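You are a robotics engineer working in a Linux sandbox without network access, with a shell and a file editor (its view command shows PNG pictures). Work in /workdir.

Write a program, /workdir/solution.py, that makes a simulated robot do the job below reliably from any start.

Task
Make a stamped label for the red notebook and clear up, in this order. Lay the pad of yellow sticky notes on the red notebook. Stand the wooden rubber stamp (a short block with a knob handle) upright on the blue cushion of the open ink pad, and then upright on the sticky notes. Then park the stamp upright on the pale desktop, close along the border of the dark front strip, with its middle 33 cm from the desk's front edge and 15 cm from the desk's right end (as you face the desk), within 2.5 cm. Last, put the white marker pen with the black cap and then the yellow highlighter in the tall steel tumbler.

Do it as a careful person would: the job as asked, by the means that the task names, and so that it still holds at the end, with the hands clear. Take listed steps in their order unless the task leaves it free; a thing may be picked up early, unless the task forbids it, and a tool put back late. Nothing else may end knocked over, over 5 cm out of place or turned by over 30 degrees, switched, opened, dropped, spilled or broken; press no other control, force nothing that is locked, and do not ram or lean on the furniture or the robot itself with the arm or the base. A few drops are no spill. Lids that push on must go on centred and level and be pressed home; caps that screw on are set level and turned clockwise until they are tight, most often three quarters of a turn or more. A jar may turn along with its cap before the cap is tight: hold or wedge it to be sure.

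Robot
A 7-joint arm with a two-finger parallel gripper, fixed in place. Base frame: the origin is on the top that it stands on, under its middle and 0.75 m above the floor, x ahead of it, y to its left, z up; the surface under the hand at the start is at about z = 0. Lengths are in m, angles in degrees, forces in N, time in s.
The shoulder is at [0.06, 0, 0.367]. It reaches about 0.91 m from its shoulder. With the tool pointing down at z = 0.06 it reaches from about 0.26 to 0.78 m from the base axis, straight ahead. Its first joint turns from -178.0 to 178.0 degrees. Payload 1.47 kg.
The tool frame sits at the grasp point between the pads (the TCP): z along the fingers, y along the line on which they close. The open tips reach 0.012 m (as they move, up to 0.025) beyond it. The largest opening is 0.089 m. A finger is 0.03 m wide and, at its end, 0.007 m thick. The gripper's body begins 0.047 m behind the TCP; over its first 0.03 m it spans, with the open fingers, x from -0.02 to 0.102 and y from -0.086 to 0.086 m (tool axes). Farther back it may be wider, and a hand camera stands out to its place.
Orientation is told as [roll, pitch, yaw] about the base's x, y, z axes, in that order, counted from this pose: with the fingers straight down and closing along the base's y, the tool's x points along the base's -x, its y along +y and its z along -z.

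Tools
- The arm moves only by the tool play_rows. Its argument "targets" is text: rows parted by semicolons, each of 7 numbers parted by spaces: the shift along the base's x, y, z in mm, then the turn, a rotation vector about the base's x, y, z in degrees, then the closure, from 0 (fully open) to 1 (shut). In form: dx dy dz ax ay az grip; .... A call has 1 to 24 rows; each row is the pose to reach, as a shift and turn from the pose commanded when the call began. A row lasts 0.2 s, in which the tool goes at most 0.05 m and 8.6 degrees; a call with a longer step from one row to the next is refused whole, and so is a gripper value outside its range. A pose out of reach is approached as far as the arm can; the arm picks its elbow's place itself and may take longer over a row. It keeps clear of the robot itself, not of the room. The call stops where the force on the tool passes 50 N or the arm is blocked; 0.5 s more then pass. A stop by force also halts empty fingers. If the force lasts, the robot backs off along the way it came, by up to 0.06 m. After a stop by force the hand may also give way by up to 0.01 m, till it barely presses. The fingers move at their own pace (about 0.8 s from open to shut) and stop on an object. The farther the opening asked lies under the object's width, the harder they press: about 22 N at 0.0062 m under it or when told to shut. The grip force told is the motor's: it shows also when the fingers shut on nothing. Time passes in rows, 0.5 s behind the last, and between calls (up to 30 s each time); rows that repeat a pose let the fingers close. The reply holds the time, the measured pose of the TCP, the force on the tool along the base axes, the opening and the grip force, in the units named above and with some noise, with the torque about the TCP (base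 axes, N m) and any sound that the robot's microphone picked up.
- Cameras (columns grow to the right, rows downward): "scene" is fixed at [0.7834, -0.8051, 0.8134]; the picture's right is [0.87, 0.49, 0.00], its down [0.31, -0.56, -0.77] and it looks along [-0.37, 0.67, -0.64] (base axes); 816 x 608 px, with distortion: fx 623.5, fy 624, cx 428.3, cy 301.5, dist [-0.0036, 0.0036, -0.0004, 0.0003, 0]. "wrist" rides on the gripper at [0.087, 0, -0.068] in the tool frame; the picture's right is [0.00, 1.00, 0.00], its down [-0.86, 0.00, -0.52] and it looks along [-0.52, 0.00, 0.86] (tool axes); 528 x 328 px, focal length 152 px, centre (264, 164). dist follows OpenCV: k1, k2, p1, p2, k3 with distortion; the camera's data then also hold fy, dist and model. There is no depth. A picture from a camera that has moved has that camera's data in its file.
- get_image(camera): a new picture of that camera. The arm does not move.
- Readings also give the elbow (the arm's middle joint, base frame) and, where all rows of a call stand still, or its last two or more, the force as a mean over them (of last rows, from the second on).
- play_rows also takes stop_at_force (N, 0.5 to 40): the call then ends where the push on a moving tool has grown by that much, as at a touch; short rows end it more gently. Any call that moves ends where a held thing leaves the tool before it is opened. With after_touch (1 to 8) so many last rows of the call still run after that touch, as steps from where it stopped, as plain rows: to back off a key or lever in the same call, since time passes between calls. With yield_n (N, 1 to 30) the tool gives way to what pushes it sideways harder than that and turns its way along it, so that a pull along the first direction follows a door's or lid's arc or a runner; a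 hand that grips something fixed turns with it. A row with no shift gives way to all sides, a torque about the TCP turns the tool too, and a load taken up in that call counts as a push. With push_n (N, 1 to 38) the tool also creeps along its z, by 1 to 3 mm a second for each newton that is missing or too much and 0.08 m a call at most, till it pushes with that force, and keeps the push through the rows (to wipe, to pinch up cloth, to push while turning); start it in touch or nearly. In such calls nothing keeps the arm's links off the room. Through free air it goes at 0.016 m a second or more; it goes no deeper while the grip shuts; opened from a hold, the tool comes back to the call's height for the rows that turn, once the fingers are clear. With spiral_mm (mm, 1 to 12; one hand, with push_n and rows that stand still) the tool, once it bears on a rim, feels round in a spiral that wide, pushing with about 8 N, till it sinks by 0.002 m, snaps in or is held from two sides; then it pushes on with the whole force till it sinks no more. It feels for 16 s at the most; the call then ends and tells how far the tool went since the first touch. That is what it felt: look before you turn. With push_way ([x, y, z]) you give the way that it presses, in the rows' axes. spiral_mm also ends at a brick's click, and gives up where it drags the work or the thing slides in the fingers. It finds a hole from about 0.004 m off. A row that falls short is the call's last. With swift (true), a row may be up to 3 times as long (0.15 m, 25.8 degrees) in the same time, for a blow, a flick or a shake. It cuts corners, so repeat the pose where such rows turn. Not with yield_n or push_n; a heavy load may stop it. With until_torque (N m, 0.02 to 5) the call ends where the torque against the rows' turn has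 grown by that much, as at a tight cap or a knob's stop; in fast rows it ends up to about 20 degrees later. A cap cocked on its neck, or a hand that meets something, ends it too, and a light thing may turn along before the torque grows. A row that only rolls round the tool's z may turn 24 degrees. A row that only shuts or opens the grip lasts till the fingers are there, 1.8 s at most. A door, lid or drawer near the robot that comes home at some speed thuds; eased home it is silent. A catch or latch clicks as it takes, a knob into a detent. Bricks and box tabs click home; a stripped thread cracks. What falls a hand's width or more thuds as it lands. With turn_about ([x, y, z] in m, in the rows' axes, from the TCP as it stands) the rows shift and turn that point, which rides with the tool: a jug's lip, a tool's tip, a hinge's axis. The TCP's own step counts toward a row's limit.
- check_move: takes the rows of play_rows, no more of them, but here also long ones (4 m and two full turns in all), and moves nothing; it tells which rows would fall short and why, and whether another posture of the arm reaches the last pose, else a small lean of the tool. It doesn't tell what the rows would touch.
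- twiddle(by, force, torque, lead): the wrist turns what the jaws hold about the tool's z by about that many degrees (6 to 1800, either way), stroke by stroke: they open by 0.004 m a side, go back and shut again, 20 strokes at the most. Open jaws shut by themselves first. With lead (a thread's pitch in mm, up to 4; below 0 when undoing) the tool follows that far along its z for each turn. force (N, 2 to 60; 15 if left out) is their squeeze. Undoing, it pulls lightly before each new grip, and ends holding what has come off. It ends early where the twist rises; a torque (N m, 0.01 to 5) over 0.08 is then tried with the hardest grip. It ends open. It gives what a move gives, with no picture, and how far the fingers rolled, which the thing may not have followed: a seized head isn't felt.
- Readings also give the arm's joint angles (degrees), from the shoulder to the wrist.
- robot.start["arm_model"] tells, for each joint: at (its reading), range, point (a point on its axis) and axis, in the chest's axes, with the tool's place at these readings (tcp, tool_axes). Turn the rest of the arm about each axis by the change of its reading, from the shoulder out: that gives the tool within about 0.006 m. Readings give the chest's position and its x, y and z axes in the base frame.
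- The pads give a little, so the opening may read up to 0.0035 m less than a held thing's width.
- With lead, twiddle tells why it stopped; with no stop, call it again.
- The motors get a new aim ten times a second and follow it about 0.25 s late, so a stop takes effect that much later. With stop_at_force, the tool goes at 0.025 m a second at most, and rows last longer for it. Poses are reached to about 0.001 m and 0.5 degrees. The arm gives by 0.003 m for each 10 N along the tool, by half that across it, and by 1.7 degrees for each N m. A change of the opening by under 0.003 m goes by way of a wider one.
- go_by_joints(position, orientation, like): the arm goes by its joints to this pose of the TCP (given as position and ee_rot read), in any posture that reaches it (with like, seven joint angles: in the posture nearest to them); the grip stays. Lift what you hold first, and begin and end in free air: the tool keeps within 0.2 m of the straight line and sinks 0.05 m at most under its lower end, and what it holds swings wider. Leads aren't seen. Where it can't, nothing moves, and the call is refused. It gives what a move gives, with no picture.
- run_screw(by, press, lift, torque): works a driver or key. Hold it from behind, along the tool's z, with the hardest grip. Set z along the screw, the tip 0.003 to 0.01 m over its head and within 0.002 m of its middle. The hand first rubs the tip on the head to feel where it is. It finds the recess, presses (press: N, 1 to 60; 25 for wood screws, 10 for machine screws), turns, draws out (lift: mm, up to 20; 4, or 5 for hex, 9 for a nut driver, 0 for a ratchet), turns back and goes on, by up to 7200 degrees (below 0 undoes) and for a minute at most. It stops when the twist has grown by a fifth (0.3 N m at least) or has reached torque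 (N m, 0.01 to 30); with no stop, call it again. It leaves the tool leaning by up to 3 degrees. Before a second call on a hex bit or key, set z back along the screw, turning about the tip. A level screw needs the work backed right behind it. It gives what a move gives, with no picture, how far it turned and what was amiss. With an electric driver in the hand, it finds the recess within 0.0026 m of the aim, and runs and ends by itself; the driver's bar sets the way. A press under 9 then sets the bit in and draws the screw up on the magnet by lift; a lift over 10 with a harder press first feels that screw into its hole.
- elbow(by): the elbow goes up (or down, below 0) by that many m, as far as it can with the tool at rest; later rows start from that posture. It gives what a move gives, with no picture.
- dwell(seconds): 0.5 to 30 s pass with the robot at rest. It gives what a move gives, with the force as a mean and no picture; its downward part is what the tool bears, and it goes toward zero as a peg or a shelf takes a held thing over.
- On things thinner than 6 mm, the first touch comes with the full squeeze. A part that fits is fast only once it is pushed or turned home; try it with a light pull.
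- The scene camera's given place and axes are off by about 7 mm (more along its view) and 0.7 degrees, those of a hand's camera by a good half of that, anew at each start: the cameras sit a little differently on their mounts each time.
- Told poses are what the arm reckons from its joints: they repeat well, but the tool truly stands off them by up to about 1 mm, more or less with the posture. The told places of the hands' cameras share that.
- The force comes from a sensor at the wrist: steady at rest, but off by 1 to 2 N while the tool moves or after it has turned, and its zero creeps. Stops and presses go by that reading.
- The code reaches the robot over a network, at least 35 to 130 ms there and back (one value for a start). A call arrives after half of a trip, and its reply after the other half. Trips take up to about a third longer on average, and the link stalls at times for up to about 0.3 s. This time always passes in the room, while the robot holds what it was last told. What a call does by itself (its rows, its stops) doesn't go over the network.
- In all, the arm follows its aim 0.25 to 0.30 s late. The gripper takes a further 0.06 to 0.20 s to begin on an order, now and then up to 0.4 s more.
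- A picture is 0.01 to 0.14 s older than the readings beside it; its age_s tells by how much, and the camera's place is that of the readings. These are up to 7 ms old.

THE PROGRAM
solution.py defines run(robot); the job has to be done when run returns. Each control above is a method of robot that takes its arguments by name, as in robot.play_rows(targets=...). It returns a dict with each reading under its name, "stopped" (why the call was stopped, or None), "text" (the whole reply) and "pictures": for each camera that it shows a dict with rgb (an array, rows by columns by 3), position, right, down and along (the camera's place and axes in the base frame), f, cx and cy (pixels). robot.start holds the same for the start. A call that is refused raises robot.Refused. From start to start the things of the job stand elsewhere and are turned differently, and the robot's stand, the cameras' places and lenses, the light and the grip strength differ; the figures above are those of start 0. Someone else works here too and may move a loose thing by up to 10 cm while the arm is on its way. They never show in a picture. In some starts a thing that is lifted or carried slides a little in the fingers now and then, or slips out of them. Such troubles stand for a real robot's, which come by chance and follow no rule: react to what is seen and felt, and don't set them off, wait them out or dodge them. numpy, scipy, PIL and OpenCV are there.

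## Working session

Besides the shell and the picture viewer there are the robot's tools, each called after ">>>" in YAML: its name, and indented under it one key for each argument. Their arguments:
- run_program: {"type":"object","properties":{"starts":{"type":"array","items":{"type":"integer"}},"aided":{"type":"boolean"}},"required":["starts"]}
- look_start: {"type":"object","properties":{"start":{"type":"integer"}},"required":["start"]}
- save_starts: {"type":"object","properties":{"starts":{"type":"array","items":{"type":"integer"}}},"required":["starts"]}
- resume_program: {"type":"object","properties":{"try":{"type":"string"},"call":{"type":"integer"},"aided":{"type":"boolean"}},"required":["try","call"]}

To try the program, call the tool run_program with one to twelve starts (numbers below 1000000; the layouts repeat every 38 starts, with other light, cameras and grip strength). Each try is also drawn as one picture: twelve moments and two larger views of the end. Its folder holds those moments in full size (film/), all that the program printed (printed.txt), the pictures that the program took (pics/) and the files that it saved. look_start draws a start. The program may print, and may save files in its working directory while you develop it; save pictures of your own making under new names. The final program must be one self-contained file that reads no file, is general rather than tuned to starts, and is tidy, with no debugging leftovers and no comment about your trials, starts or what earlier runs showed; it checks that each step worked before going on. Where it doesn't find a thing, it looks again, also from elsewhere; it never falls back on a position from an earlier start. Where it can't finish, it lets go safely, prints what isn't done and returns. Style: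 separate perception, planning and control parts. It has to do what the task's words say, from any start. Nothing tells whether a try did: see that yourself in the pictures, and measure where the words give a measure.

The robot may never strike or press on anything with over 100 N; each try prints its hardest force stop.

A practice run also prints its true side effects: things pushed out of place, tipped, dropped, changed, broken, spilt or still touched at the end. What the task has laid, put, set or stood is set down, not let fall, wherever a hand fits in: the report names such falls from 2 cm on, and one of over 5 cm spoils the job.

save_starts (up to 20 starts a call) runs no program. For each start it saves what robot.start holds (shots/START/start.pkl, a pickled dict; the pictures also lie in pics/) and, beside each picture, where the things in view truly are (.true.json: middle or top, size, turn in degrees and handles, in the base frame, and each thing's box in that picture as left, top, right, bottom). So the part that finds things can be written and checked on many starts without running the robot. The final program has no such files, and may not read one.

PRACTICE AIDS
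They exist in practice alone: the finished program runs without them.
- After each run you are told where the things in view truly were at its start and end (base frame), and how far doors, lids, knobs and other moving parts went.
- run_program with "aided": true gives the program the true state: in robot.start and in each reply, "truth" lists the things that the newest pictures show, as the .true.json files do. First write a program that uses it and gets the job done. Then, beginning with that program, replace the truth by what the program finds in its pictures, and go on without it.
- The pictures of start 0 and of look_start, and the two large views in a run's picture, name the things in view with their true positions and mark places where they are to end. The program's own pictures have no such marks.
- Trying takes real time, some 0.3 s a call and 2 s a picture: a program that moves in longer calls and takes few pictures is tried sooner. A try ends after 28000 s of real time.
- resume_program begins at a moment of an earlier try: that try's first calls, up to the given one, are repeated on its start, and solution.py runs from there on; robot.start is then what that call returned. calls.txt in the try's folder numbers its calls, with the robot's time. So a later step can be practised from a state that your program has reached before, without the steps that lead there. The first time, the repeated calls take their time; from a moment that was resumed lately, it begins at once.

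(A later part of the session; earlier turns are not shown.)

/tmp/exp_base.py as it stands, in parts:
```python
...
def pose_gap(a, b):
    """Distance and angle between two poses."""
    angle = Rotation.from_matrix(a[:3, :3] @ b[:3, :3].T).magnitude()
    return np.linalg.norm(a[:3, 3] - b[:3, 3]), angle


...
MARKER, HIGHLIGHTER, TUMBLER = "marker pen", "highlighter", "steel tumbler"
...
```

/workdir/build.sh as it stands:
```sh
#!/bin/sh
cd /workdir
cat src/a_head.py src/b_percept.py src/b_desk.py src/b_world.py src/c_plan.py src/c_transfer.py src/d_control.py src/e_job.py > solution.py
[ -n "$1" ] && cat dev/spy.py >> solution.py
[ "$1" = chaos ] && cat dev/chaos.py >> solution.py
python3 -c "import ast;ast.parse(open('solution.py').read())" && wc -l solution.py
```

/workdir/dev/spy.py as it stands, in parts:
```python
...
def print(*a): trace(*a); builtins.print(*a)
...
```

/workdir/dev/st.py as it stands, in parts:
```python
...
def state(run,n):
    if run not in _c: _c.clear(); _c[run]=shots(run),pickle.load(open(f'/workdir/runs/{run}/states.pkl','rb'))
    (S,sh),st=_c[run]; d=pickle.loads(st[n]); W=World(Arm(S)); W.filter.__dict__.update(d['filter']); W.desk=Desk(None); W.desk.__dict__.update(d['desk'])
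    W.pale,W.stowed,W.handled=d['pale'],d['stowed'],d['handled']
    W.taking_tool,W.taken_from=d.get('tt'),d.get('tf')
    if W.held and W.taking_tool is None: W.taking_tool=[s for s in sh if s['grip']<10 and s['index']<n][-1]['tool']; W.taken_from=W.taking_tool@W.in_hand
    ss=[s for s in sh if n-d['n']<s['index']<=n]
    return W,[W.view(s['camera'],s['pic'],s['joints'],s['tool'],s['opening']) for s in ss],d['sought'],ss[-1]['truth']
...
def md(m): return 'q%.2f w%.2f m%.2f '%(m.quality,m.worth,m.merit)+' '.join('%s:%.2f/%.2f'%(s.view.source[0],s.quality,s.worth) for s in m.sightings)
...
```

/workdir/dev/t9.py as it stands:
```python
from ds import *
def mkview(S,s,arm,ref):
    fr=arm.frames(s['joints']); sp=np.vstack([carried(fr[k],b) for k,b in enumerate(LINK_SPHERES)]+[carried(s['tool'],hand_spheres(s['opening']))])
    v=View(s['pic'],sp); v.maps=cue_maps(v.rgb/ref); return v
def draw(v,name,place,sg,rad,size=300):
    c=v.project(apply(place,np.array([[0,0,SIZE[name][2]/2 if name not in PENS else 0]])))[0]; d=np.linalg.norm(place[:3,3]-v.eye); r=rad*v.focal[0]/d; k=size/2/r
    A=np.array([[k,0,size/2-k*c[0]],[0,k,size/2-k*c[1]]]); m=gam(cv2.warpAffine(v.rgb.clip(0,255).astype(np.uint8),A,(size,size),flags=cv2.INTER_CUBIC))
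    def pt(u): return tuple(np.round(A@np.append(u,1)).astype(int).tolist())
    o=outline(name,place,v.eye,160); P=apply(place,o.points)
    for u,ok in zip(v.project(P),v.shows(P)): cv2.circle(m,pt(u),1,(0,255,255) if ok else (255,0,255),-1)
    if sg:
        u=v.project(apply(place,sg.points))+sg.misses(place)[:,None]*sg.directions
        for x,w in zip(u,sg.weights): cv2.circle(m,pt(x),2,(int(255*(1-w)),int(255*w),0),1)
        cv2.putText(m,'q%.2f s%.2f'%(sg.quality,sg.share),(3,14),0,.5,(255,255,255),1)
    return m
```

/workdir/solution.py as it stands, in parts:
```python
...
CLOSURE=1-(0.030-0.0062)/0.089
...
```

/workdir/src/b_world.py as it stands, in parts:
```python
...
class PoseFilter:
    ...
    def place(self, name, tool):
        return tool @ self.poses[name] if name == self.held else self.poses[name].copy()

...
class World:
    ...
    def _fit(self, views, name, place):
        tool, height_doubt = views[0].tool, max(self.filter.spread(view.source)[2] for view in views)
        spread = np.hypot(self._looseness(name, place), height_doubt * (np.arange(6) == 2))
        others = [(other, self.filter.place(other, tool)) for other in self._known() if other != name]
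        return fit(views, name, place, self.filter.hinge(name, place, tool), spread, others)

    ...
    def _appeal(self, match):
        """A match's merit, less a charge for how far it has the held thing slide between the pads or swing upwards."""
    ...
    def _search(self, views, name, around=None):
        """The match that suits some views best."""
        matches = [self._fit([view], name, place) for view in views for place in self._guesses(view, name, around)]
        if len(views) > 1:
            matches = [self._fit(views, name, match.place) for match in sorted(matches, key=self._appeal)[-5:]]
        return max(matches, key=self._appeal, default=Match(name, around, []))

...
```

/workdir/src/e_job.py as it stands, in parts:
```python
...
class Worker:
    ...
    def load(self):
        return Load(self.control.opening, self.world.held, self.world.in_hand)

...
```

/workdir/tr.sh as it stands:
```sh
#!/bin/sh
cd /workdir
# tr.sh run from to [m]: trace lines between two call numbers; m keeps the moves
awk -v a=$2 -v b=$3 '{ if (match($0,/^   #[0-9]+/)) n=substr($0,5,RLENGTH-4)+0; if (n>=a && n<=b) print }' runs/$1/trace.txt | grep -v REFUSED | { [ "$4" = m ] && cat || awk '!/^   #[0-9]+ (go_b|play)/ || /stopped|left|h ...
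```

>>> resume_program:
  try: "018_start78"
  call: 42
  aided: true

```text
start 78: the program ran to its end; ended at 91 s after 3 calls; force stops 0; side effects: stamp is still touched; picture: runs/020_start78/film.png
truly, at the start (base frame, m): sticky notes middle [0.871, -0.123, 0.005], turned 9.0 degrees; notebook middle [0.486, -0.223, 0.007], turned -63.0 degrees; rubber stamp middle [0.844, -0.247, 0.039], turned 0.0 degrees; ink pad top [0.649, 0.071, 0.014], turned -109.0 degrees; marker pen middle [0.378, 0.079, 0.009], turned 113.0 degrees; steel tumbler middle [0.524, -0.026, 0.08], turned 124.0 degrees; highlighter middle [0.159, -0.222, 0.009], turned 71.0 degrees
truly, at the end (base frame, m): sticky notes middle [0.486, -0.227, 0.018], turned -143.0 degrees; notebook middle [0.486, -0.223, 0.007], turned -63.0 degrees; rubber stamp middle [0.859, -0.152, 0.103], turned 1.0 degrees; ink pad top [0.649, 0.071, 0.014], turned -109.0 degrees; marker pen middle [0.378, 0.079, 0.009], turned 113.0 degrees; steel tumbler middle [0.524, -0.026, 0.08], turned 124.0 degrees; highlighter middle [0.159, -0.222, 0.009], turned 71.0 degrees; ink pad middle [0.683, 0.059, 0.008], turned -109.0 degrees; white disc case lid middle [0.84, 0.26, 0.009], turned to -0.0 degrees (shut 0.0, open 170.0)
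truly, parts that move: white disc case lid turns from 0 (shut) to 170 (open) degrees: -0 at the start, -0 to -0 on the way, -0 at the end
89.2 [0.8384, -0.2472, 0.1134] 0.0293 15.9  None ([0.844, -0.247, 0.084], 0.0, 1)
90.4 [0.8565, -0.1575, 0.1323] 0.0293 16.0  None ([0.859, -0.151, 0.103], 1.0, 13)
91.3 [0.8566, -0.1579, 0.1324] 0.0293 15.6  None ([0.859, -0.152, 0.103], 1.0, 13)
```

```bash
cd /workdir && cp /tmp/exp_base.py solution.py; printf 'CLOSURE=1\nMODE="rows"\n' >> solution.py
```

```text
(no output)
```

>>> resume_program:
  try: "018_start78"
  call: 42
  aided: true

```text
start 78: the program ran to its end; ended at 93 s after 5 calls; force stops 0; side effects: stamp is still touched; picture: runs/021_start78/film.png
truly, at the start (base frame, m): sticky notes middle [0.871, -0.123, 0.005], turned 9.0 degrees; notebook middle [0.486, -0.223, 0.007], turned -63.0 degrees; rubber stamp middle [0.844, -0.247, 0.039], turned 0.0 degrees; ink pad top [0.649, 0.071, 0.014], turned -109.0 degrees; marker pen middle [0.378, 0.079, 0.009], turned 113.0 degrees; steel tumbler middle [0.524, -0.026, 0.08], turned 124.0 degrees; highlighter middle [0.159, -0.222, 0.009], turned 71.0 degrees
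truly, at the end (base frame, m): sticky notes middle [0.486, -0.227, 0.018], turned -143.0 degrees; notebook middle [0.486, -0.223, 0.007], turned -63.0 degrees; rubber stamp middle [0.859, -0.152, 0.103], turned 1.0 degrees; ink pad top [0.649, 0.071, 0.014], turned -109.0 degrees; marker pen middle [0.378, 0.079, 0.009], turned 113.0 degrees; steel tumbler middle [0.524, -0.026, 0.08], turned 124.0 degrees; highlighter middle [0.159, -0.222, 0.009], turned 71.0 degrees; ink pad middle [0.683, 0.059, 0.008], turned -109.0 degrees; white disc case lid middle [0.84, 0.26, 0.009], turned to -0.0 degrees (shut 0.0, open 170.0)
truly, parts that move: white disc case lid turns from 0 (shut) to 170 (open) degrees: -0 at the start, -0 to -0 on the way, -0 at the end
89.0 [0.8452, -0.2239, 0.1186] 0.0293 25.7  None ([0.85, -0.222, 0.089], 0.0, 3)
90.0 [0.8506, -0.2017, 0.1238] 0.0293 26.0  None ([0.855, -0.199, 0.094], 1.0, 6)
91.1 [0.8538, -0.1793, 0.1291] 0.0293 26.2  None ([0.857, -0.175, 0.1], 1.0, 10)
92.1 [0.8565, -0.158, 0.1317] 0.0293 26.1  None ([0.859, -0.152, 0.103], 1.0, 13)
92.9 [0.8565, -0.1581, 0.1315] 0.0293 25.4  None ([0.859, -0.152, 0.103], 1.0, 13)
```

```bash
cd /workdir && cat src/a_head.py src/d_control.py > solution.py && cat >> solution.py <<'E'
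def run(robot):
    import pickle
    log=pickle.load(open('/workdir/runs/018_start78/log.pkl','rb'))
    def T(r):
        for t in r.get('truth') or []:
            if t['name']=='rubber stamp': return t['centre'],t['yaw'],t['tilt']
    for n,kw,_ in log[40:44]:
        if 'targets' in kw: kw=dict(kw,targets='; '.join(' '.join(r.split()[:6]+['%.3f'%CLOSURE]) for r in kw['targets'].split(';')))
        r=getattr(robot,n)(**kw)
        print(n,r.get('time_s'),r.get('position'),r.get('finger_gap'),r.get('grasp_force'),(r.get('stopped') or '')[:20],r.get('heard'),T(r))
    r=robot.dwell(seconds=1); print(T(r))
E
cp solution.py /tmp/exp_base.py; printf 'CLOSURE=1-(0.030-0.0062)/0.089\n' >> solution.py
```

```text
(no output)
```

>>> resume_program:
  try: "018_start78"
  call: 39
  aided: true

```text
start 78: the program ran to its end; ended at 92 s after 5 calls; force stops 0; side effects: stamp on the floor; picture: runs/022_start78/film.png
truly, at the start (base frame, m): sticky notes middle [0.871, -0.123, 0.005], turned 9.0 degrees; notebook middle [0.486, -0.223, 0.007], turned -63.0 degrees; rubber stamp middle [0.844, -0.247, 0.039], turned 0.0 degrees; ink pad top [0.649, 0.071, 0.014], turned -109.0 degrees; marker pen middle [0.378, 0.079, 0.009], turned 113.0 degrees; steel tumbler middle [0.524, -0.026, 0.08], turned 124.0 degrees; highlighter middle [0.159, -0.222, 0.009], turned 71.0 degrees
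truly, at the end (base frame, m): sticky notes middle [0.486, -0.227, 0.018], turned -143.0 degrees; notebook middle [0.486, -0.223, 0.007], turned -63.0 degrees; rubber stamp middle [1.177, -0.718, -0.711], turned -42.0 degrees; ink pad top [0.649, 0.071, 0.014], turned -109.0 degrees; marker pen middle [0.378, 0.079, 0.009], turned 113.0 degrees; steel tumbler middle [0.524, -0.026, 0.08], turned 124.0 degrees; highlighter middle [0.159, -0.222, 0.009], turned 71.0 degrees; ink pad middle [0.683, 0.059, 0.008], turned -109.0 degrees; white disc case lid middle [0.84, 0.26, 0.009], turned to -0.0 degrees (shut 0.0, open 170.0); disc case middle [0.84, 0.268, 0.004], turned -3.0 degrees; black disc case lid middle [0.63, 0.26, 0.009], turned to -0.0 degrees (shut 0.0, open 170.0); blank disc middle [0.63, 0.26, 0.005], turned 20.0 degrees; disc case middle [0.629, 0.268, 0.004], turned 4.0 degrees; rechargeable cell middle [0.488, 0.184, 0.007], turned 5.0 degrees; rechargeable cell middle [0.467, 0.199, 0.007], turned -6.0 degrees
truly, parts that move: disc write button slides from 0 (shut) to 2 (open) mm: -0 at the start, -0 to -0 on the way, -0 at the end; black disc case lid turns from 0 (shut) to 170 (open) degrees: -0 at the start, -0 to -0 on the way, -0 at the end; white disc case lid turns from 0 (shut) to 170 (open) degrees: -0 at the start, -0 to -0 on the way, -0 at the end
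play_rows 86.6 [0.8387, -0.2466, 0.0685] 0.0293 14.8  None ([0.844, -0.246, 0.039], 0.0, 0)
play_rows 88.0 [0.8383, -0.2468, 0.1136] 0.0293 14.8  None ([0.844, -0.246, 0.084], 0.0, 0)
get_image None None None None  None ([0.844, -0.247, 0.085], 0.0, 0)
go_by_joints 90.4 [0.8311, -0.0161, 0.1514] 0.0238 0.1 the held thing left  thud ([1.216, -0.654, -0.704], -4.0, 145)
([1.177, -0.718, -0.711], -42.0, 0)
```

```bash
cd /workdir && cp /tmp/exp_base.py solution.py; printf 'CLOSURE=1-(0.0293-0.0022)/0.089\n' >> solution.py; python3 -c "import mujoco" 2>&1 | tail -1
```

```text
(no output)
```

>>> resume_program:
  try: "018_start78"
  call: 39
  aided: true

```text
start 78: the program ran to its end; ended at 92 s after 5 calls; force stops 0; side effects: stamp is still touched; picture: runs/023_start78/film.png
truly, at the start (base frame, m): sticky notes middle [0.871, -0.123, 0.005], turned 9.0 degrees; notebook middle [0.486, -0.223, 0.007], turned -63.0 degrees; rubber stamp middle [0.844, -0.247, 0.039], turned 0.0 degrees; ink pad top [0.649, 0.071, 0.014], turned -109.0 degrees; marker pen middle [0.378, 0.079, 0.009], turned 113.0 degrees; steel tumbler middle [0.524, -0.026, 0.08], turned 124.0 degrees; highlighter middle [0.159, -0.222, 0.009], turned 71.0 degrees
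truly, at the end (base frame, m): sticky notes middle [0.486, -0.227, 0.018], turned -143.0 degrees; notebook middle [0.486, -0.223, 0.007], turned -63.0 degrees; rubber stamp middle [0.76, 0.07, 0.151], turned -34.0 degrees; ink pad top [0.649, 0.071, 0.014], turned -109.0 degrees; marker pen middle [0.378, 0.079, 0.009], turned 113.0 degrees; steel tumbler middle [0.524, -0.026, 0.08], turned 124.0 degrees; highlighter middle [0.159, -0.222, 0.009], turned 71.0 degrees; ink pad middle [0.683, 0.059, 0.008], turned -109.0 degrees; white disc case lid middle [0.84, 0.26, 0.009], turned to -0.0 degrees (shut 0.0, open 170.0); disc case middle [0.84, 0.268, 0.004], turned -3.0 degrees; black disc case lid middle [0.63, 0.26, 0.009], turned to -0.0 degrees (shut 0.0, open 170.0); blank disc middle [0.63, 0.26, 0.005], turned 20.0 degrees; disc case middle [0.629, 0.268, 0.004], turned 4.0 degrees; rechargeable cell middle [0.523, 0.21, 0.007], turned -9.0 degrees; rechargeable cell middle [0.488, 0.184, 0.007], turned 5.0 degrees; rechargeable cell middle [0.467, 0.199, 0.007], turned -6.0 degrees
truly, parts that move: white disc case lid turns from 0 (shut) to 170 (open) degrees: -0 at the start, -0 to -0 on the way, -0 at the end; black disc case lid turns from 0 (shut) to 170 (open) degrees: -0 at the start, -0 to -0 on the way, -0 at the end
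play_rows 86.1 [0.8388, -0.2465, 0.0683] 0.0293 3.4  None ([0.844, -0.247, 0.039], 0.0, 1)
play_rows 87.5 [0.8385, -0.2467, 0.1136] 0.0293 3.6  None ([0.844, -0.247, 0.084], 0.0, 1)
get_image None None None None  None ([0.844, -0.247, 0.084], 0.0, 1)
go_by_joints 90.5 [0.7637, 0.0616, 0.1807] 0.0293 3.9  None ([0.759, 0.07, 0.151], -34.0, 28)
([0.76, 0.07, 0.151], -34.0, 27)
```

```bash
cd /workdir && ./build.sh dev
```

```text
2235 solution.py
```

>>> run_program:
  starts: [90,92,93,94,96,97,99,100,101]
  aided: true

```text
start 90: the program ran to its end; ended at 241 s after 153 calls; force stops 0; side effects: none; picture: runs/024_start90/film.png
truly, at the start (base frame, m): sticky notes middle [0.772, -0.213, 0.005], turned 65.0 degrees; notebook middle [0.486, -0.261, 0.007], turned 133.0 degrees; rubber stamp middle [0.843, -0.119, 0.039], turned 0.0 degrees; ink pad top [0.621, -0.045, 0.014], turned -85.0 degrees; desk right wing top [0.1, 0.02, 0.0], turned 0.0 degrees; marker pen middle [0.222, 0.099, 0.009], turned -4.0 degrees; steel tumbler middle [0.637, 0.127, 0.08], turned -35.0 degrees; highlighter middle [0.25, -0.361, 0.009], turned 175.0 degrees; ink pad middle [0.657, -0.042, 0.008], turned -85.0 degrees
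truly, at the end (base frame, m): sticky notes middle [0.485, -0.259, 0.018], turned -47.0 degrees; notebook middle [0.486, -0.261, 0.007], turned 133.0 degrees; rubber stamp middle [0.799, -0.06, 0.039], turned -180.0 degrees; ink pad top [0.621, -0.045, 0.014], turned -85.0 degrees; desk right wing top [0.1, 0.02, 0.0], turned 0.0 degrees; steel tumbler middle [0.637, 0.127, 0.08], turned -35.0 degrees; highlighter middle [0.625, 0.137, 0.065], turned 90.0 degrees
truly, parts that move: disc write button slides from 0 (shut) to 2 (open) mm: -0 at the start, -0 to -0 on the way, -0 at the end; right charger spring contact slides from 0 (shut) to 4 (open) mm: -0 at the start, -0 to -0 on the way, -0 at the end; white disc case lid turns from 0 (shut) to 170 (open) degrees: -0 at the start, -0 to -0 on the way, -0 at the end; black disc case lid turns from 0 (shut) to 170 (open) degrees: -0 at the start, -0 to -0 on the way, -0 at the end; left charger spring contact slides from 0 (shut) to 4 (open) mm: -0 at the start, -0 to -0 on the way, -0 at the end; disc writer lid turns from 0 (shut) to 100 (open) degrees: -0 at the start, -0 to -0 on the way, -0 at the end

start 92: the program ran to its end; ended at 278 s after 163 calls; force stops 0; side effects: none; picture: runs/024_start92/film.png
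truly, at the start (base frame, m): sticky notes middle [0.822, -0.29, 0.005], turned -37.0 degrees; notebook middle [0.484, -0.155, 0.007], turned 74.0 degrees; rubber stamp middle [0.842, -0.096, 0.039], turned 0.0 degrees; ink pad top [0.836, 0.08, 0.014], turned 107.0 degrees; desk right wing top [0.1, 0.02, 0.0], turned 0.0 degrees; marker pen middle [0.391, 0.048, 0.009], turned -81.0 degrees; steel tumbler middle [0.593, 0.073, 0.08], turned -48.0 degrees; highlighter middle [0.215, 0.074, 0.009], turned -119.0 degrees
truly, at the end (base frame, m): sticky notes middle [0.487, -0.153, 0.018], turned -105.0 degrees; notebook middle [0.484, -0.155, 0.007], turned 74.0 degrees; rubber stamp middle [0.8, -0.057, 0.039], turned 180.0 degrees; ink pad top [0.835, 0.08, 0.014], turned 107.0 degrees; desk right wing top [0.1, 0.02, 0.0], turned 0.0 degrees; marker pen middle [0.605, 0.076, 0.071], turned 22.0 degrees; steel tumbler middle [0.593, 0.073, 0.08], turned -48.0 degrees; highlighter middle [0.576, 0.088, 0.065], turned 59.0 degrees
truly, parts that move: disc write button slides from 0 (shut) to 2 (open) mm: -0 at the start, -0 to -0 on the way, -0 at the end; black disc case lid turns from 0 (shut) to 170 (open) degrees: -0 at the start, -0 to -0 on the way, -0 at the end; right charger spring contact slides from 0 (shut) to 4 (open) mm: -0 at the start, -0 to -0 on the way, -0 at the end; white disc case lid turns from 0 (shut) to 170 (open) degrees: -0 at the start, -0 to -0 on the way, -0 at the end; disc writer lid turns from 0 (shut) to 100 (open) degrees: -0 at the start, -0 to -0 on the way, -0 at the end; left charger spring contact slides from 0 (shut) to 4 (open) mm: -0 at the start, -0 to -0 on the way, -0 at the end
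Trouble: the highlighter slipped out of the fingers.

start 93: the program ran to its end; ended at 269 s after 164 calls; force stops 0; side effects: none; picture: runs/024_start93/film.png
truly, at the start (base frame, m): sticky notes middle [0.865, -0.235, 0.005], turned 97.0 degrees; notebook middle [0.458, -0.24, 0.007], turned 169.0 degrees; rubber stamp middle [0.798, -0.009, 0.039], turned 0.0 degrees; ink pad top [0.64, 0.002, 0.014], turned -29.0 degrees; marker pen middle [0.339, -0.006, 0.009], turned 46.0 degrees; steel tumbler middle [0.457, 0.064, 0.08], turned -25.0 degrees; highlighter middle [0.169, -0.156, 0.009], turned 150.0 degrees
truly, at the end (base frame, m): sticky notes middle [0.453, -0.24, 0.018], turned 169.0 degrees; notebook middle [0.458, -0.24, 0.007], turned 169.0 degrees; rubber stamp middle [0.802, -0.06, 0.039], turned 0.0 degrees; ink pad top [0.64, 0.002, 0.014], turned -29.0 degrees; desk right wing top [0.1, 0.02, 0.0], turned 0.0 degrees; marker pen middle [0.468, 0.068, 0.071], turned -150.0 degrees; steel tumbler middle [0.457, 0.064, 0.08], turned -25.0 degrees; highlighter middle [0.458, 0.083, 0.065], turned -162.0 degrees
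truly, parts that move: right charger spring contact slides from 0 (shut) to 4 (open) mm: -0 at the start, -0 to -0 on the way, -0 at the end; disc write button slides from 0 (shut) to 2 (open) mm: -0 at the start, -0 to -0 on the way, -0 at the end; black disc case lid turns from 0 (shut) to 170 (open) degrees: -0 at the start, -0 to -0 on the way, -0 at the end; white disc case lid turns from 0 (shut) to 170 (open) degrees: -0 at the start, -0 to -0 on the way, -0 at the end; left charger spring contact slides from 0 (shut) to 4 (open) mm: -0 at the start, -0 to -0 on the way, -0 at the end; disc writer lid turns from 0 (shut) to 100 (open) degrees: -0 at the start, -0 to -0 on the way, -0 at the end

start 94: the program ran to its end; ended at 302 s after 167 calls; force stops 0; side effects: none; picture: runs/024_start94/film.png
truly, at the start (base frame, m): sticky notes middle [0.855, -0.275, 0.005], turned -66.0 degrees; notebook middle [0.342, -0.339, 0.007], turned -86.0 degrees; rubber stamp middle [0.516, -0.172, 0.039], turned 0.0 degrees; ink pad top [0.61, 0.061, 0.014], turned -37.0 degrees; marker pen middle [0.238, -0.036, 0.009], turned 65.0 degrees; steel tumbler middle [0.34, 0.117, 0.08], turned 86.0 degrees; highlighter middle [0.409, -0.159, 0.009], turned -49.0 degrees
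truly, at the end (base frame, m): sticky notes middle [0.34, -0.342, 0.018], turned 174.0 degrees; notebook middle [0.342, -0.339, 0.007], turned -86.0 degrees; rubber stamp middle [0.751, -0.061, 0.039], turned 180.0 degrees; ink pad top [0.611, 0.061, 0.014], turned -37.0 degrees; marker pen middle [0.341, 0.118, 0.072], turned -100.0 degrees; steel tumbler middle [0.34, 0.117, 0.08], turned 86.0 degrees
truly, parts that move: black disc case lid turns from 0 (shut) to 170 (open) degrees: -0 at the start, -0 to -0 on the way, -0 at the end; right charger spring contact slides from 0 (shut) to 4 (open) mm: -0 at the start, -0 to -0 on the way, -0 at the end; white disc case lid turns from 0 (shut) to 170 (open) degrees: -0 at the start, -0 to -0 on the way, -0 at the end; left charger spring contact slides from 0 (shut) to 4 (open) mm: -0 at the start, -0 to -0 on the way, -0 at the end; disc writer lid turns from 0 (shut) to 100 (open) degrees: -0 at the start, -0 to -0 on the way, -0 at the end; disc write button slides from 0 (shut) to 2 (open) mm: -0 at the start, -0 to -0 on the way, -0 at the end

start 96: the program ran to its end; ended at 373 s after 243 calls; force stops 0; side effects: none; picture: runs/024_start96/film.png
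truly, at the start (base frame, m): sticky notes middle [0.816, -0.144, 0.005], turned -108.0 degrees; notebook middle [0.433, -0.191, 0.007], turned -177.0 degrees; rubber stamp middle [0.669, -0.051, 0.039], turned 0.0 degrees; ink pad top [0.662, 0.048, 0.014], turned 19.0 degrees; desk right wing top [0.1, 0.02, 0.0], turned 0.0 degrees; marker pen middle [0.383, 0.123, 0.009], turned 119.0 degrees; steel tumbler middle [0.503, 0.05, 0.08], turned -119.0 degrees; highlighter middle [0.281, -0.285, 0.009], turned -73.0 degrees
truly, at the end (base frame, m): sticky notes middle [0.43, -0.191, 0.018], turned -7.0 degrees; notebook middle [0.433, -0.191, 0.007], turned -177.0 degrees; rubber stamp middle [0.801, -0.059, 0.039], turned -2.0 degrees; ink pad top [0.663, 0.048, 0.014], turned 20.0 degrees; desk right wing top [0.1, 0.02, 0.0], turned 0.0 degrees; marker pen middle [0.498, 0.041, 0.072], turned -64.0 degrees; steel tumbler middle [0.503, 0.05, 0.08], turned -119.0 degrees; highlighter middle [0.488, 0.064, 0.065], turned 69.0 degrees
truly, parts that move: right charger spring contact slides from 0 (shut) to 4 (open) mm: -0 at the start, -0 to -0 on the way, -0 at the end; disc write button slides from 0 (shut) to 2 (open) mm: -0 at the start, -0 to -0 on the way, -0 at the end; white disc case lid turns from 0 (shut) to 170 (open) degrees: -0 at the start, -0 to -0 on the way, -0 at the end; black disc case lid turns from 0 (shut) to 170 (open) degrees: -0 at the start, -0 to -0 on the way, -0 at the end; left charger spring contact slides from 0 (shut) to 4 (open) mm: -0 at the start, -0 to -0 on the way, -0 at the end; disc writer lid turns from 0 (shut) to 100 (open) degrees: -0 at the start, -0 to -0 on the way, -0 at the end
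Trouble: the rubber stamp slipped out of the fingers.
Trouble: there is no way to put down the rubber stamp.
Trouble: the highlighter slipped out of the fingers.

start 97: the program ran to its end; ended at 258 s after 148 calls; force stops 0; side effects: none; picture: runs/024_start97/film.png
truly, at the start (base frame, m): sticky notes middle [0.827, -0.091, 0.005], turned 174.0 degrees; notebook middle [0.424, -0.242, 0.007], turned 168.0 degrees; rubber stamp middle [0.643, -0.184, 0.039], turned 0.0 degrees; ink pad top [0.63, 0.088, 0.014], turned -71.0 degrees; marker pen middle [0.253, 0.068, 0.009], turned 113.0 degrees; steel tumbler middle [0.471, 0.026, 0.08], turned -100.0 degrees; highlighter middle [0.23, -0.179, 0.009], turned 4.0 degrees; rechargeable cell middle [0.417, 0.199, 0.007], turned -6.0 degrees; rechargeable cell middle [0.438, 0.184, 0.007], turned 5.0 degrees; rechargeable cell middle [0.473, 0.21, 0.007], turned -9.0 degrees; right charger spring contact middle [0.368, 0.306, 0.02], slid to -0.0 (shut 0.0, open 0.004); left charger spring contact middle [0.332, 0.306, 0.02], slid to -0.0 (shut 0.0, open 0.004)
truly, at the end (base frame, m): sticky notes middle [0.422, -0.24, 0.018], turned -102.0 degrees; notebook middle [0.424, -0.242, 0.007], turned 168.0 degrees; rubber stamp middle [0.749, -0.058, 0.039], turned -180.0 degrees; ink pad top [0.63, 0.089, 0.014], turned -71.0 degrees; marker pen middle [0.476, 0.023, 0.072], turned 74.0 degrees; steel tumbler middle [0.471, 0.026, 0.08], turned -100.0 degrees; highlighter middle [0.458, 0.038, 0.065], turned -71.0 degrees
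truly, parts that move: right charger spring contact slides from 0 (shut) to 4 (open) mm: -0 at the start, -0 to -0 on the way, -0 at the end; left charger spring contact slides from 0 (shut) to 4 (open) mm: -0 at the start, -0 to -0 on the way, -0 at the end; black disc case lid turns from 0 (shut) to 170 (open) degrees: -0 at the start, -0 to -0 on the way, -0 at the end; white disc case lid turns from 0 (shut) to 170 (open) degrees: -0 at the start, -0 to -0 on the way, -0 at the end; disc write button slides from 0 (shut) to 2 (open) mm: -0 at the start, -0 to -0 on the way, -0 at the end; disc writer lid turns from 0 (shut) to 100 (open) degrees: -0 at the start, -0 to -0 on the way, -0 at the end

start 99: the program ran to its end; ended at 267 s after 150 calls; force stops 0; side effects: none; picture: runs/024_start99/film.png
truly, at the start (base frame, m): sticky notes middle [0.776, -0.353, 0.005], turned 158.0 degrees; notebook middle [0.335, -0.194, 0.007], turned -86.0 degrees; rubber stamp middle [0.622, -0.347, 0.039], turned 0.0 degrees; ink pad top [0.736, 0.109, 0.014], turned -121.0 degrees; desk right wing top [0.1, 0.02, 0.0], turned 0.0 degrees; marker pen middle [0.532, -0.008, 0.009], turned -103.0 degrees; steel tumbler middle [0.309, 0.12, 0.08], turned 93.0 degrees; highlighter middle [0.239, -0.01, 0.009], turned 126.0 degrees
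truly, at the end (base frame, m): sticky notes middle [0.337, -0.197, 0.018], turned 94.0 degrees; notebook middle [0.335, -0.194, 0.007], turned -86.0 degrees; rubber stamp middle [0.8, -0.064, 0.039], turned -180.0 degrees; ink pad top [0.736, 0.109, 0.014], turned -121.0 degrees; desk right wing top [0.1, 0.02, 0.0], turned 0.0 degrees; marker pen middle [0.315, 0.119, 0.072], turned -169.0 degrees; steel tumbler middle [0.309, 0.12, 0.08], turned 93.0 degrees; highlighter middle [0.333, 0.127, 0.168], turned 1.0 degrees
truly, parts that move: disc write button slides from 0 (shut) to 2 (open) mm: -0 at the start, -0 to -0 on the way, -0 at the end; right charger spring contact slides from 0 (shut) to 4 (open) mm: -0 at the start, -0 to -0 on the way, -0 at the end; black disc case lid turns from 0 (shut) to 170 (open) degrees: -0 at the start, -0 to -0 on the way, -0 at the end; white disc case lid turns from 0 (shut) to 170 (open) degrees: -0 at the start, -0 to -0 on the way, -0 at the end; disc writer lid turns from 0 (shut) to 100 (open) degrees: -0 at the start, -0 to -0 on the way, -0 at the end; left charger spring contact slides from 0 (shut) to 4 (open) mm: -0 at the start, -0 to -0 on the way, -0 at the end

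start 100: the program ran to its end; ended at 269 s after 157 calls; force stops 0; side effects: none; picture: runs/024_start100/film.png
truly, at the start (base frame, m): sticky notes middle [0.872, -0.21, 0.005], turned -56.0 degrees; notebook middle [0.487, -0.297, 0.007], turned -164.0 degrees; rubber stamp middle [0.719, -0.16, 0.039], turned 0.0 degrees; ink pad top [0.7, 0.053, 0.014], turned 7.0 degrees; desk right wing top [0.1, 0.02, 0.0], turned 0.0 degrees; marker pen middle [0.352, -0.018, 0.009], turned 161.0 degrees; steel tumbler middle [0.287, 0.093, 0.08], turned 162.0 degrees; highlighter middle [0.126, -0.282, 0.009], turned 6.0 degrees
truly, at the end (base frame, m): sticky notes middle [0.484, -0.295, 0.018], turned -4.0 degrees; notebook middle [0.487, -0.297, 0.007], turned -164.0 degrees; rubber stamp middle [0.799, -0.059, 0.039], turned 179.0 degrees; ink pad top [0.699, 0.053, 0.014], turned 7.0 degrees; desk right wing top [0.1, 0.02, 0.0], turned 0.0 degrees; marker pen middle [0.29, 0.09, 0.072], turned 173.0 degrees; steel tumbler middle [0.287, 0.093, 0.08], turned 162.0 degrees; highlighter middle [0.271, 0.101, 0.065], turned -131.0 degrees
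truly, parts that move: right charger spring contact slides from 0 (shut) to 4 (open) mm: -0 at the start, -0 to -0 on the way, -0 at the end; disc write button slides from 0 (shut) to 2 (open) mm: -0 at the start, -0 to -0 on the way, -0 at the end; black disc case lid turns from 0 (shut) to 170 (open) degrees: -0 at the start, -0 to -0 on the way, -0 at the end; white disc case lid turns from 0 (shut) to 170 (open) degrees: -0 at the start, -0 to -0 on the way, -0 at the end; disc writer lid turns from 0 (shut) to 100 (open) degrees: -0 at the start, -0 to -0 on the way, -0 at the end; left charger spring contact slides from 0 (shut) to 4 (open) mm: -0 at the start, -0 to -0 on the way, -0 at the end

start 101: the program ran to its end; ended at 270 s after 172 calls; force stops 0; side effects: none; picture: runs/024_start101/film.png
truly, at the start (base frame, m): sticky notes middle [0.668, -0.287, 0.005], turned 66.0 degrees; notebook middle [0.463, -0.218, 0.007], turned 163.0 degrees; rubber stamp middle [0.664, -0.12, 0.039], turned 0.0 degrees; ink pad top [0.591, 0.06, 0.014], turned -74.0 degrees; desk right wing top [0.1, 0.02, 0.0], turned 0.0 degrees; marker pen middle [0.367, -0.039, 0.009], turned -3.0 degrees; steel tumbler middle [0.35, 0.074, 0.08], turned -105.0 degrees; highlighter middle [0.263, 0.063, 0.009], turned 75.0 degrees
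truly, at the end (base frame, m): sticky notes middle [0.461, -0.216, 0.018], turned 72.0 degrees; notebook middle [0.463, -0.218, 0.007], turned 163.0 degrees; rubber stamp middle [0.799, -0.057, 0.039], turned -180.0 degrees; ink pad top [0.591, 0.06, 0.014], turned -74.0 degrees; desk right wing top [0.1, 0.02, 0.0], turned 0.0 degrees; steel tumbler middle [0.35, 0.074, 0.08], turned -105.0 degrees; highlighter middle [0.335, 0.085, 0.065], turned 117.0 degrees
truly, parts that move: right charger spring contact slides from 0 (shut) to 4 (open) mm: -0 at the start, -0 to -0 on the way, -0 at the end; disc write button slides from 0 (shut) to 2 (open) mm: -0 at the start, -0 to -0 on the way, -0 at the end; black disc case lid turns from 0 (shut) to 170 (open) degrees: -0 at the start, -0 to -0 on the way, -0 at the end; white disc case lid turns from 0 (shut) to 170 (open) degrees: -0 at the start, -0 to -0 on the way, -0 at the end; left charger spring contact slides from 0 (shut) to 4 (open) mm: -0 at the start, -0 to -0 on the way, -0 at the end; disc writer lid turns from 0 (shut) to 100 (open) degrees: -0 at the start, -0 to -0 on the way, -0 at the end
```

```bash
cd /workdir; python3 dev/chk.py 024 | cut -c1-420; ./tr.sh 024_start99 118 150 m | cut -c1-200
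```

```text
024_start100 | PULL g L | g L | g L | g L | g L 0.252 | g L snd 0.129 cpu 60 wall 561
024_start101 | g L | g L | g L | g L | g L 0.165 | g L 0.125 cpu 64 wall 597
024_start90 | g L | g L | g L | g L | g L 0.360 | g L 0.147 cpu 63 wall 541
024_start92 | g L | g L | g L | g L | g L 0.318 | g slip 0.003 g L 0.147 cpu 66 wall 611
024_start93 | g L | g L | g L | g L | g L 0.287 | g L snd 0.196 cpu 66 wall 601
024_start94 | PULL g L | g L | g L | g L | g L 0.237 | g L snd 0.142 cpu 67 wall 642
024_start96 | g L | g u1 slip g E#58:rub[0,-9,-3] g [there is no way to put down the rubber st] BACK L g L | g L | g L | g L 0.125 | g slip 0.018 g L snd 0.084 cpu 83 wall 785
024_start97 | g L | g L | g L | g L | g L 0.129 | g L snd 0.178 cpu 62 wall 552
024_start99 | g L | g L | g L | g L | g L 0.220 | g E#134:hig[-17,1,13] E#137:hig[-22,1,0] L 0.459 cpu 62 wall 569
#118 look w 0.1s steel  e[1,0,-1] y11/93 t1/0
find highlighter
#119 go_b t214.8 p[424,-20,247] F[2.6,1.7,4.1] g35.6/0 q[72,33,-84,121,26,84,156] dq1  
#120 go_b t216.2 p[288,-13,127] F[2.8,1.9,4.2] g35.6/0 q[90,32,-87,153,37,61,150] dq2  
#121 look w 0.3s highli e[-1,0,0] y127/126 t0/0
approach highlighter
#122 go_b t221.5 p[332,-148,168] F[-0.4,0.1,-0.2] g35.6/0 q[-4,37,-22,107,2,98,2] dq0  
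#123 go_b t225.2 p[299,-91,79] F[1.1,1.9,0.4] g35.6/0 q[-86,41,49,135,-17,63,-145] dq1  
#124 look w 0.3s highli e[0,0,0] y126/126 t0/0
grasp highlighter
#125 play t226.4 p[298,-91,80] F[0.4,1.9,0.3] g35.6/0 q[-86,41,50,135,-17,63,-145]  
#126 play t229.9 p[269,-51,31] F[0.2,-0.2,-0.2] g35.6/0 q[-82,46,43,142,-22,51,-141]  
#127 look w 0.4s highli e[0,0,1] y126/126 t0/0
#128 play t231.8 p[269,-51,30] F[0.1,-0.2,-0.2] g16.0/21 q[-82,46,43,142,-22,51,-141]  
#129 play t233.1 p[268,-51,75] F[0.0,-0.3,-0.5] g16.0/21 q[-89,38,52,145,-16,56,-144]  
#130 look w 0.3s highli e[1,-2,5] y126/125 t2/0
bring 
#131 go_b t236.3 p[294,-34,260] F[-1.5,-1.3,-1.7] g16.0/21 q[-31,6,20,128,2,98,-70] dq2  
#132 go_b t238.7 p[331,119,298] F[-0.6,-2.1,-1.1] g16.0/21 q[26,7,-13,117,12,102,10] dq2  
adopt highlighter e[-17,1,13] y180/-171 t52/92
#134 look ws 0.6s steel  e[0,-1,-2] y11/93 t0/0 | highli e[-17,1,13] y180/-171 t52/92
#135 go_b t241.1 p[321,118,304] F[0.2,-1.9,-1.9] g16.0/21 q[24,-28,-3,145,4,71,20] dq1  
#137 look ws 0.7s steel  e[1,0,-2] y10/93 t1/0 | highli e[-22,1,0] y32/0 t89/56
#138 play t243.0 p[322,119,306] F[0.3,-2.1,-2.3] g16.0/21 q[24,-26,-3,144,4,72,20]  
#139 play t245.8 p[306,126,266] F[0.1,0.2,0.9] g16.0/21 q[25,-26,-2,151,5,65,21]  
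#140 play t249.9 p[306,126,206] F[0.1,-0.3,-0.4] g15.6/21 q[25,-19,-2,156,6,53,19] stopped in row 18
let_go 
#141 play t251.2 p[306,126,206] F[0.0,-0.2,-0.5] g34.8/0 q[25,-19,-2,156,6,53,19]  
#142 play t252.6 p[319,125,276] F[0.1,0.0,0.0] g34.8/0 q[24,-25,-2,148,5,66,20]  
#143 play t254.0 p[319,125,275] F[0.3,0.2,0.1] g35.6/0 q[24,-24,-2,148,5,66,20]  
find steel tumbler
#144 go_b t257.9 p[332,74,260] F[0.1,1.6,1.7] g35.6/0 q[-2,-24,0,152,24,66,-130] dq0  
#145 look w 0.1s steel  e[0,0,-2] y10/93 t1/0
changed 0.459
find sticky notes
#146 go_b t260.2 p[308,-239,125] F[1.0,0.5,0.0] g35.6/0 q[-53,8,-2,146,38,41,-142] dq2  
#147 look w 0.1s sticky e[1,0,1] y-86/94 t0/0
find rubber stamp
#148 go_b t264.3 p[752,-58,179] F[1.1,0.2,-0.1] g35.6/0 q[-5,39,0,96,0,20,0] dq0  
#149 look w 0.4s rubber e[1,0,0] y-0/-180 t0/0
withdraw 
#150 go_b t266.8 p[367,-286,300] F[1.0,0.1,0.1] g35.6/0 q[-41,-18,-2,144,0,38,0] dq2  
cpu 62 wall 569
```

```bash
cd /workdir && cat dev/st.py; python3 - <<'E'
import pickle
log=pickle.load(open('runs/024_start99/log.pkl','rb'))
for i in range(128,146):
    n,kw,r=log[i]
    for t in r.get('truth') or []:
        if t['name']=='highlighter': print(i,n,r.get('position'),r.get('ee_rot'),{k:v for k,v in t.items() if k not in('name','size')})
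from PIL import Image
import numpy as np
ims=[log[i][2]['pictures']['wrist']['rgb'] for i in (130,133,136,145)]
w=np.vstack([np.hstack(ims[:2]),np.hstack(ims[2:])])
sc=[log[i][2]['pictures']['scene']['rgb'] for i in (134,137)]
import cv2
s=np.vstack([cv2.resize(x[40:300,330:590],(328,328),interpolation=cv2.INTER_CUBIC) for x in sc])
Image.fromarray(np.hstack([w,s])).save('/tmp/ex.jpg',quality=88)
E
```

```text
from ds import *
from t9 import draw
_c={}
def state(run,n):
    if run not in _c: _c.clear(); _c[run]=shots(run),pickle.load(open(f'/workdir/runs/{run}/states.pkl','rb'))
    (S,sh),st=_c[run]; d=pickle.loads(st[n]); W=World(Arm(S)); W.filter.__dict__.update(d['filter']); W.desk=Desk(None); W.desk.__dict__.update(d['desk'])
    W.pale,W.stowed,W.handled=d['pale'],d['stowed'],d['handled']
    W.taking_tool,W.taken_from=d.get('tt'),d.get('tf')
    if W.held and W.taking_tool is None: W.taking_tool=[s for s in sh if s['grip']<10 and s['index']<n][-1]['tool']; W.taken_from=W.taking_tool@W.in_hand
    ss=[s for s in sh if n-d['n']<s['index']<=n]
    return W,[W.view(s['camera'],s['pic'],s['joints'],s['tool'],s['opening']) for s in ss],d['sought'],ss[-1]['truth']
def looks(run): return sorted(pickle.load(open(f'/workdir/runs/{run}/states.pkl','rb')))
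def md(m): return 'q%.2f w%.2f m%.2f '%(m.quality,m.worth,m.merit)+' '.join('%s:%.2f/%.2f'%(s.view.source[0],s.quality,s.worth) for s in m.sightings)
def explain(run,n,name,rad=.1):
    W,vs,sought,T=state(run,n); place=W.filter.place(name,vs[0].tool); ims=[]
    us=[W._fit([v],name,place) for v in vs]; r=W._search(vs,name,place)
    print('usual',[md(m) for m in us]); print('rival',md(r),'appeal %.2f'%W._appeal(r),'gap %.3f %.2f'%pose_gap(r.place,place), T[name].get('centre'),r.place[:3,3])
    for v,m in zip(vs,us):
        ims.append(draw(v,name,m.place,m.sightings[0] if m.sightings else None,rad,400))
        sg=[s for s in r.sightings if s.view is v]; ims.append(draw(v,name,r.place,sg[0] if sg else None,rad,400))
    sheet('/tmp/ex.jpg',ims,4); return W,vs
if __name__=='__main__': explain(sys.argv[1],int(sys.argv[2]),[n for n in SIZE if n.startswith(sys.argv[3])][0],*map(float,sys.argv[4:]))
128 play_rows [0.2688, -0.0511, 0.0305] [0.1, 45.0, -53.8] {'centre': [0.239, -0.01, 0.009], 'yaw': 125.0, 'tilt': 0, 'foot_top_z': [0.0, 0.017]}
129 play_rows [0.2685, -0.0508, 0.0752] [0.1, 45.0, -53.8] {'centre': [0.239, -0.01, 0.053], 'yaw': 125.0, 'tilt': 0, 'foot_top_z': [0.045, 0.062]}
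130 get_image None None {'centre': [0.239, -0.01, 0.053], 'yaw': 125.0, 'tilt': 0, 'foot_top_z': [0.045, 0.062]}
131 go_by_joints [0.2941, -0.0335, 0.2598] [-50.8, -12.2, -115.5] {'centre': [0.264, -0.005, 0.223], 'yaw': 107.0, 'tilt': 74, 'foot_top_z': [0.178, 0.269]}
132 go_by_joints [0.3307, 0.1186, 0.2984] [-1.6, -47.6, -178.9] {'centre': [0.307, 0.118, 0.249], 'yaw': 177.0, 'tilt': 93, 'foot_top_z': [0.187, 0.31]}
133 get_image None None {'centre': [0.307, 0.118, 0.249], 'yaw': -177.0, 'tilt': 92, 'foot_top_z': [0.187, 0.31]}
134 get_image None None {'centre': [0.307, 0.118, 0.249], 'yaw': -171.0, 'tilt': 92, 'foot_top_z': [0.187, 0.31]}
135 go_by_joints [0.3206, 0.1185, 0.3038] [-1.1, -10.3, -179.7] {'centre': [0.332, 0.118, 0.25], 'yaw': 0.0, 'tilt': 55, 'foot_top_z': [0.194, 0.305]}
136 get_image None None {'centre': [0.332, 0.118, 0.25], 'yaw': 0.0, 'tilt': 55, 'foot_top_z': [0.195, 0.305]}
137 get_image None None {'centre': [0.332, 0.118, 0.25], 'yaw': 0.0, 'tilt': 56, 'foot_top_z': [0.195, 0.305]}
138 play_rows [0.3223, 0.1188, 0.3055] [-0.8, -11.0, -179.9] {'centre': [0.333, 0.119, 0.251], 'yaw': 0.0, 'tilt': 56, 'foot_top_z': [0.196, 0.306]}
139 play_rows [0.306, 0.126, 0.2656] [-1.2, -11.1, -179.8] {'centre': [0.317, 0.126, 0.212], 'yaw': 1.0, 'tilt': 55, 'foot_top_z': [0.157, 0.267]}
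140 play_rows [0.3055, 0.1259, 0.2063] [-1.2, -11.3, -179.8] {'centre': [0.332, 0.126, 0.174], 'yaw': 0.0, 'tilt': 18, 'foot_top_z': [0.147, 0.202]}
141 play_rows [0.3058, 0.126, 0.2062] [-1.2, -11.2, -179.8] {'centre': [0.333, 0.127, 0.168], 'yaw': 1.0, 'tilt': 0, 'foot_top_z': [0.159, 0.177]}
142 play_rows [0.3193, 0.1249, 0.2758] [-1.3, -11.1, -179.8] {'centre': [0.333, 0.127, 0.168], 'yaw': 1.0, 'tilt': 0, 'foot_top_z': [0.159, 0.177]}
143 play_rows [0.3191, 0.125, 0.2754] [-1.2, -11.2, -179.8] {'centre': [0.333, 0.127, 0.168], 'yaw': 1.0, 'tilt': 0, 'foot_top_z': [0.159, 0.177]}
144 go_by_joints [0.3315, 0.074, 0.2598] [-0.3, 25.0, -64.7] {'centre': [0.333, 0.127, 0.168], 'yaw': 1.0, 'tilt': 0, 'foot_top_z': [0.159, 0.177]}
145 get_image None None {'centre': [0.333, 0.127, 0.168], 'yaw': 1.0, 'tilt': 0, 'foot_top_z': [0.159, 0.177]}
```

View /tmp/ex.jpg

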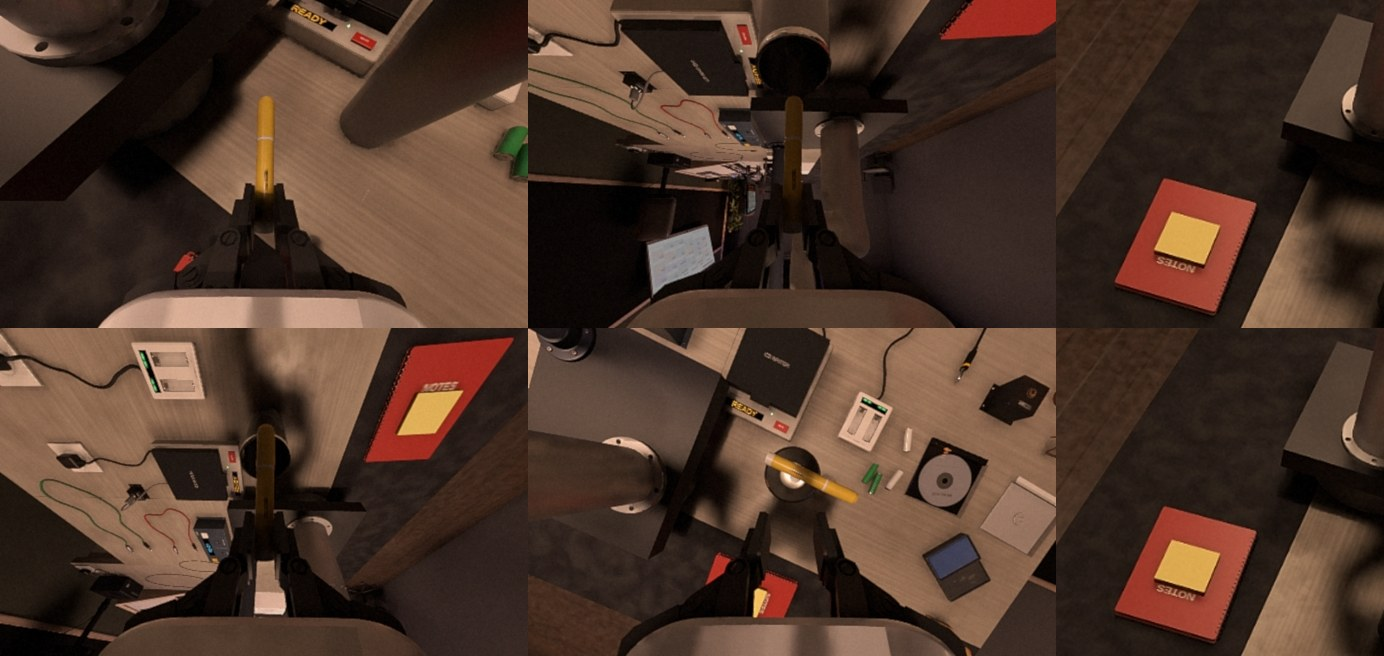

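```bash
cd /workdir/dev && export OMP_NUM_THREADS=1 OPENBLAS_NUM_THREADS=1; cp /tmp/ex.jpg /tmp/ex0.jpg; sleep 3; python3 - <<'E'
from st import *
for n in (130,134,137):
    W,vs,sought,T=state('024_start99',n); name=HIGHLIGHTER; place=W.filter.place(name,vs[0].tool)
    us=[W._fit([v],name,place) for v in vs]; r=W._search(vs,name,place)
    print(n,'usual',[md(m) for m in us]); print('  rival',md(r),'appeal %.2f'%W._appeal(r),'gap %.3f %.2f'%pose_gap(r.place,place))
E
```

```text
130 usual ['q0.83 w0.72 m0.31 w:0.83/0.72']
  rival q0.95 w0.56 m0.31 w:0.95/0.56 appeal 0.30 gap 0.024 0.60
134 usual ['q0.69 w0.71 m0.20 w:0.69/0.71', 'q0.00 w0.00 m-0.00 ']
  rival q0.88 w0.54 m0.26 w:0.88/0.54 appeal 0.25 gap 0.024 0.66
137 usual ['q0.90 w0.54 m0.27 w:0.90/0.54', 'q0.59 w0.25 m0.05 s:0.59/0.25']
  rival q0.75 w1.09 m0.38 w:0.67/0.72 s:0.90/0.37 appeal 0.35 gap 0.022 0.58
```

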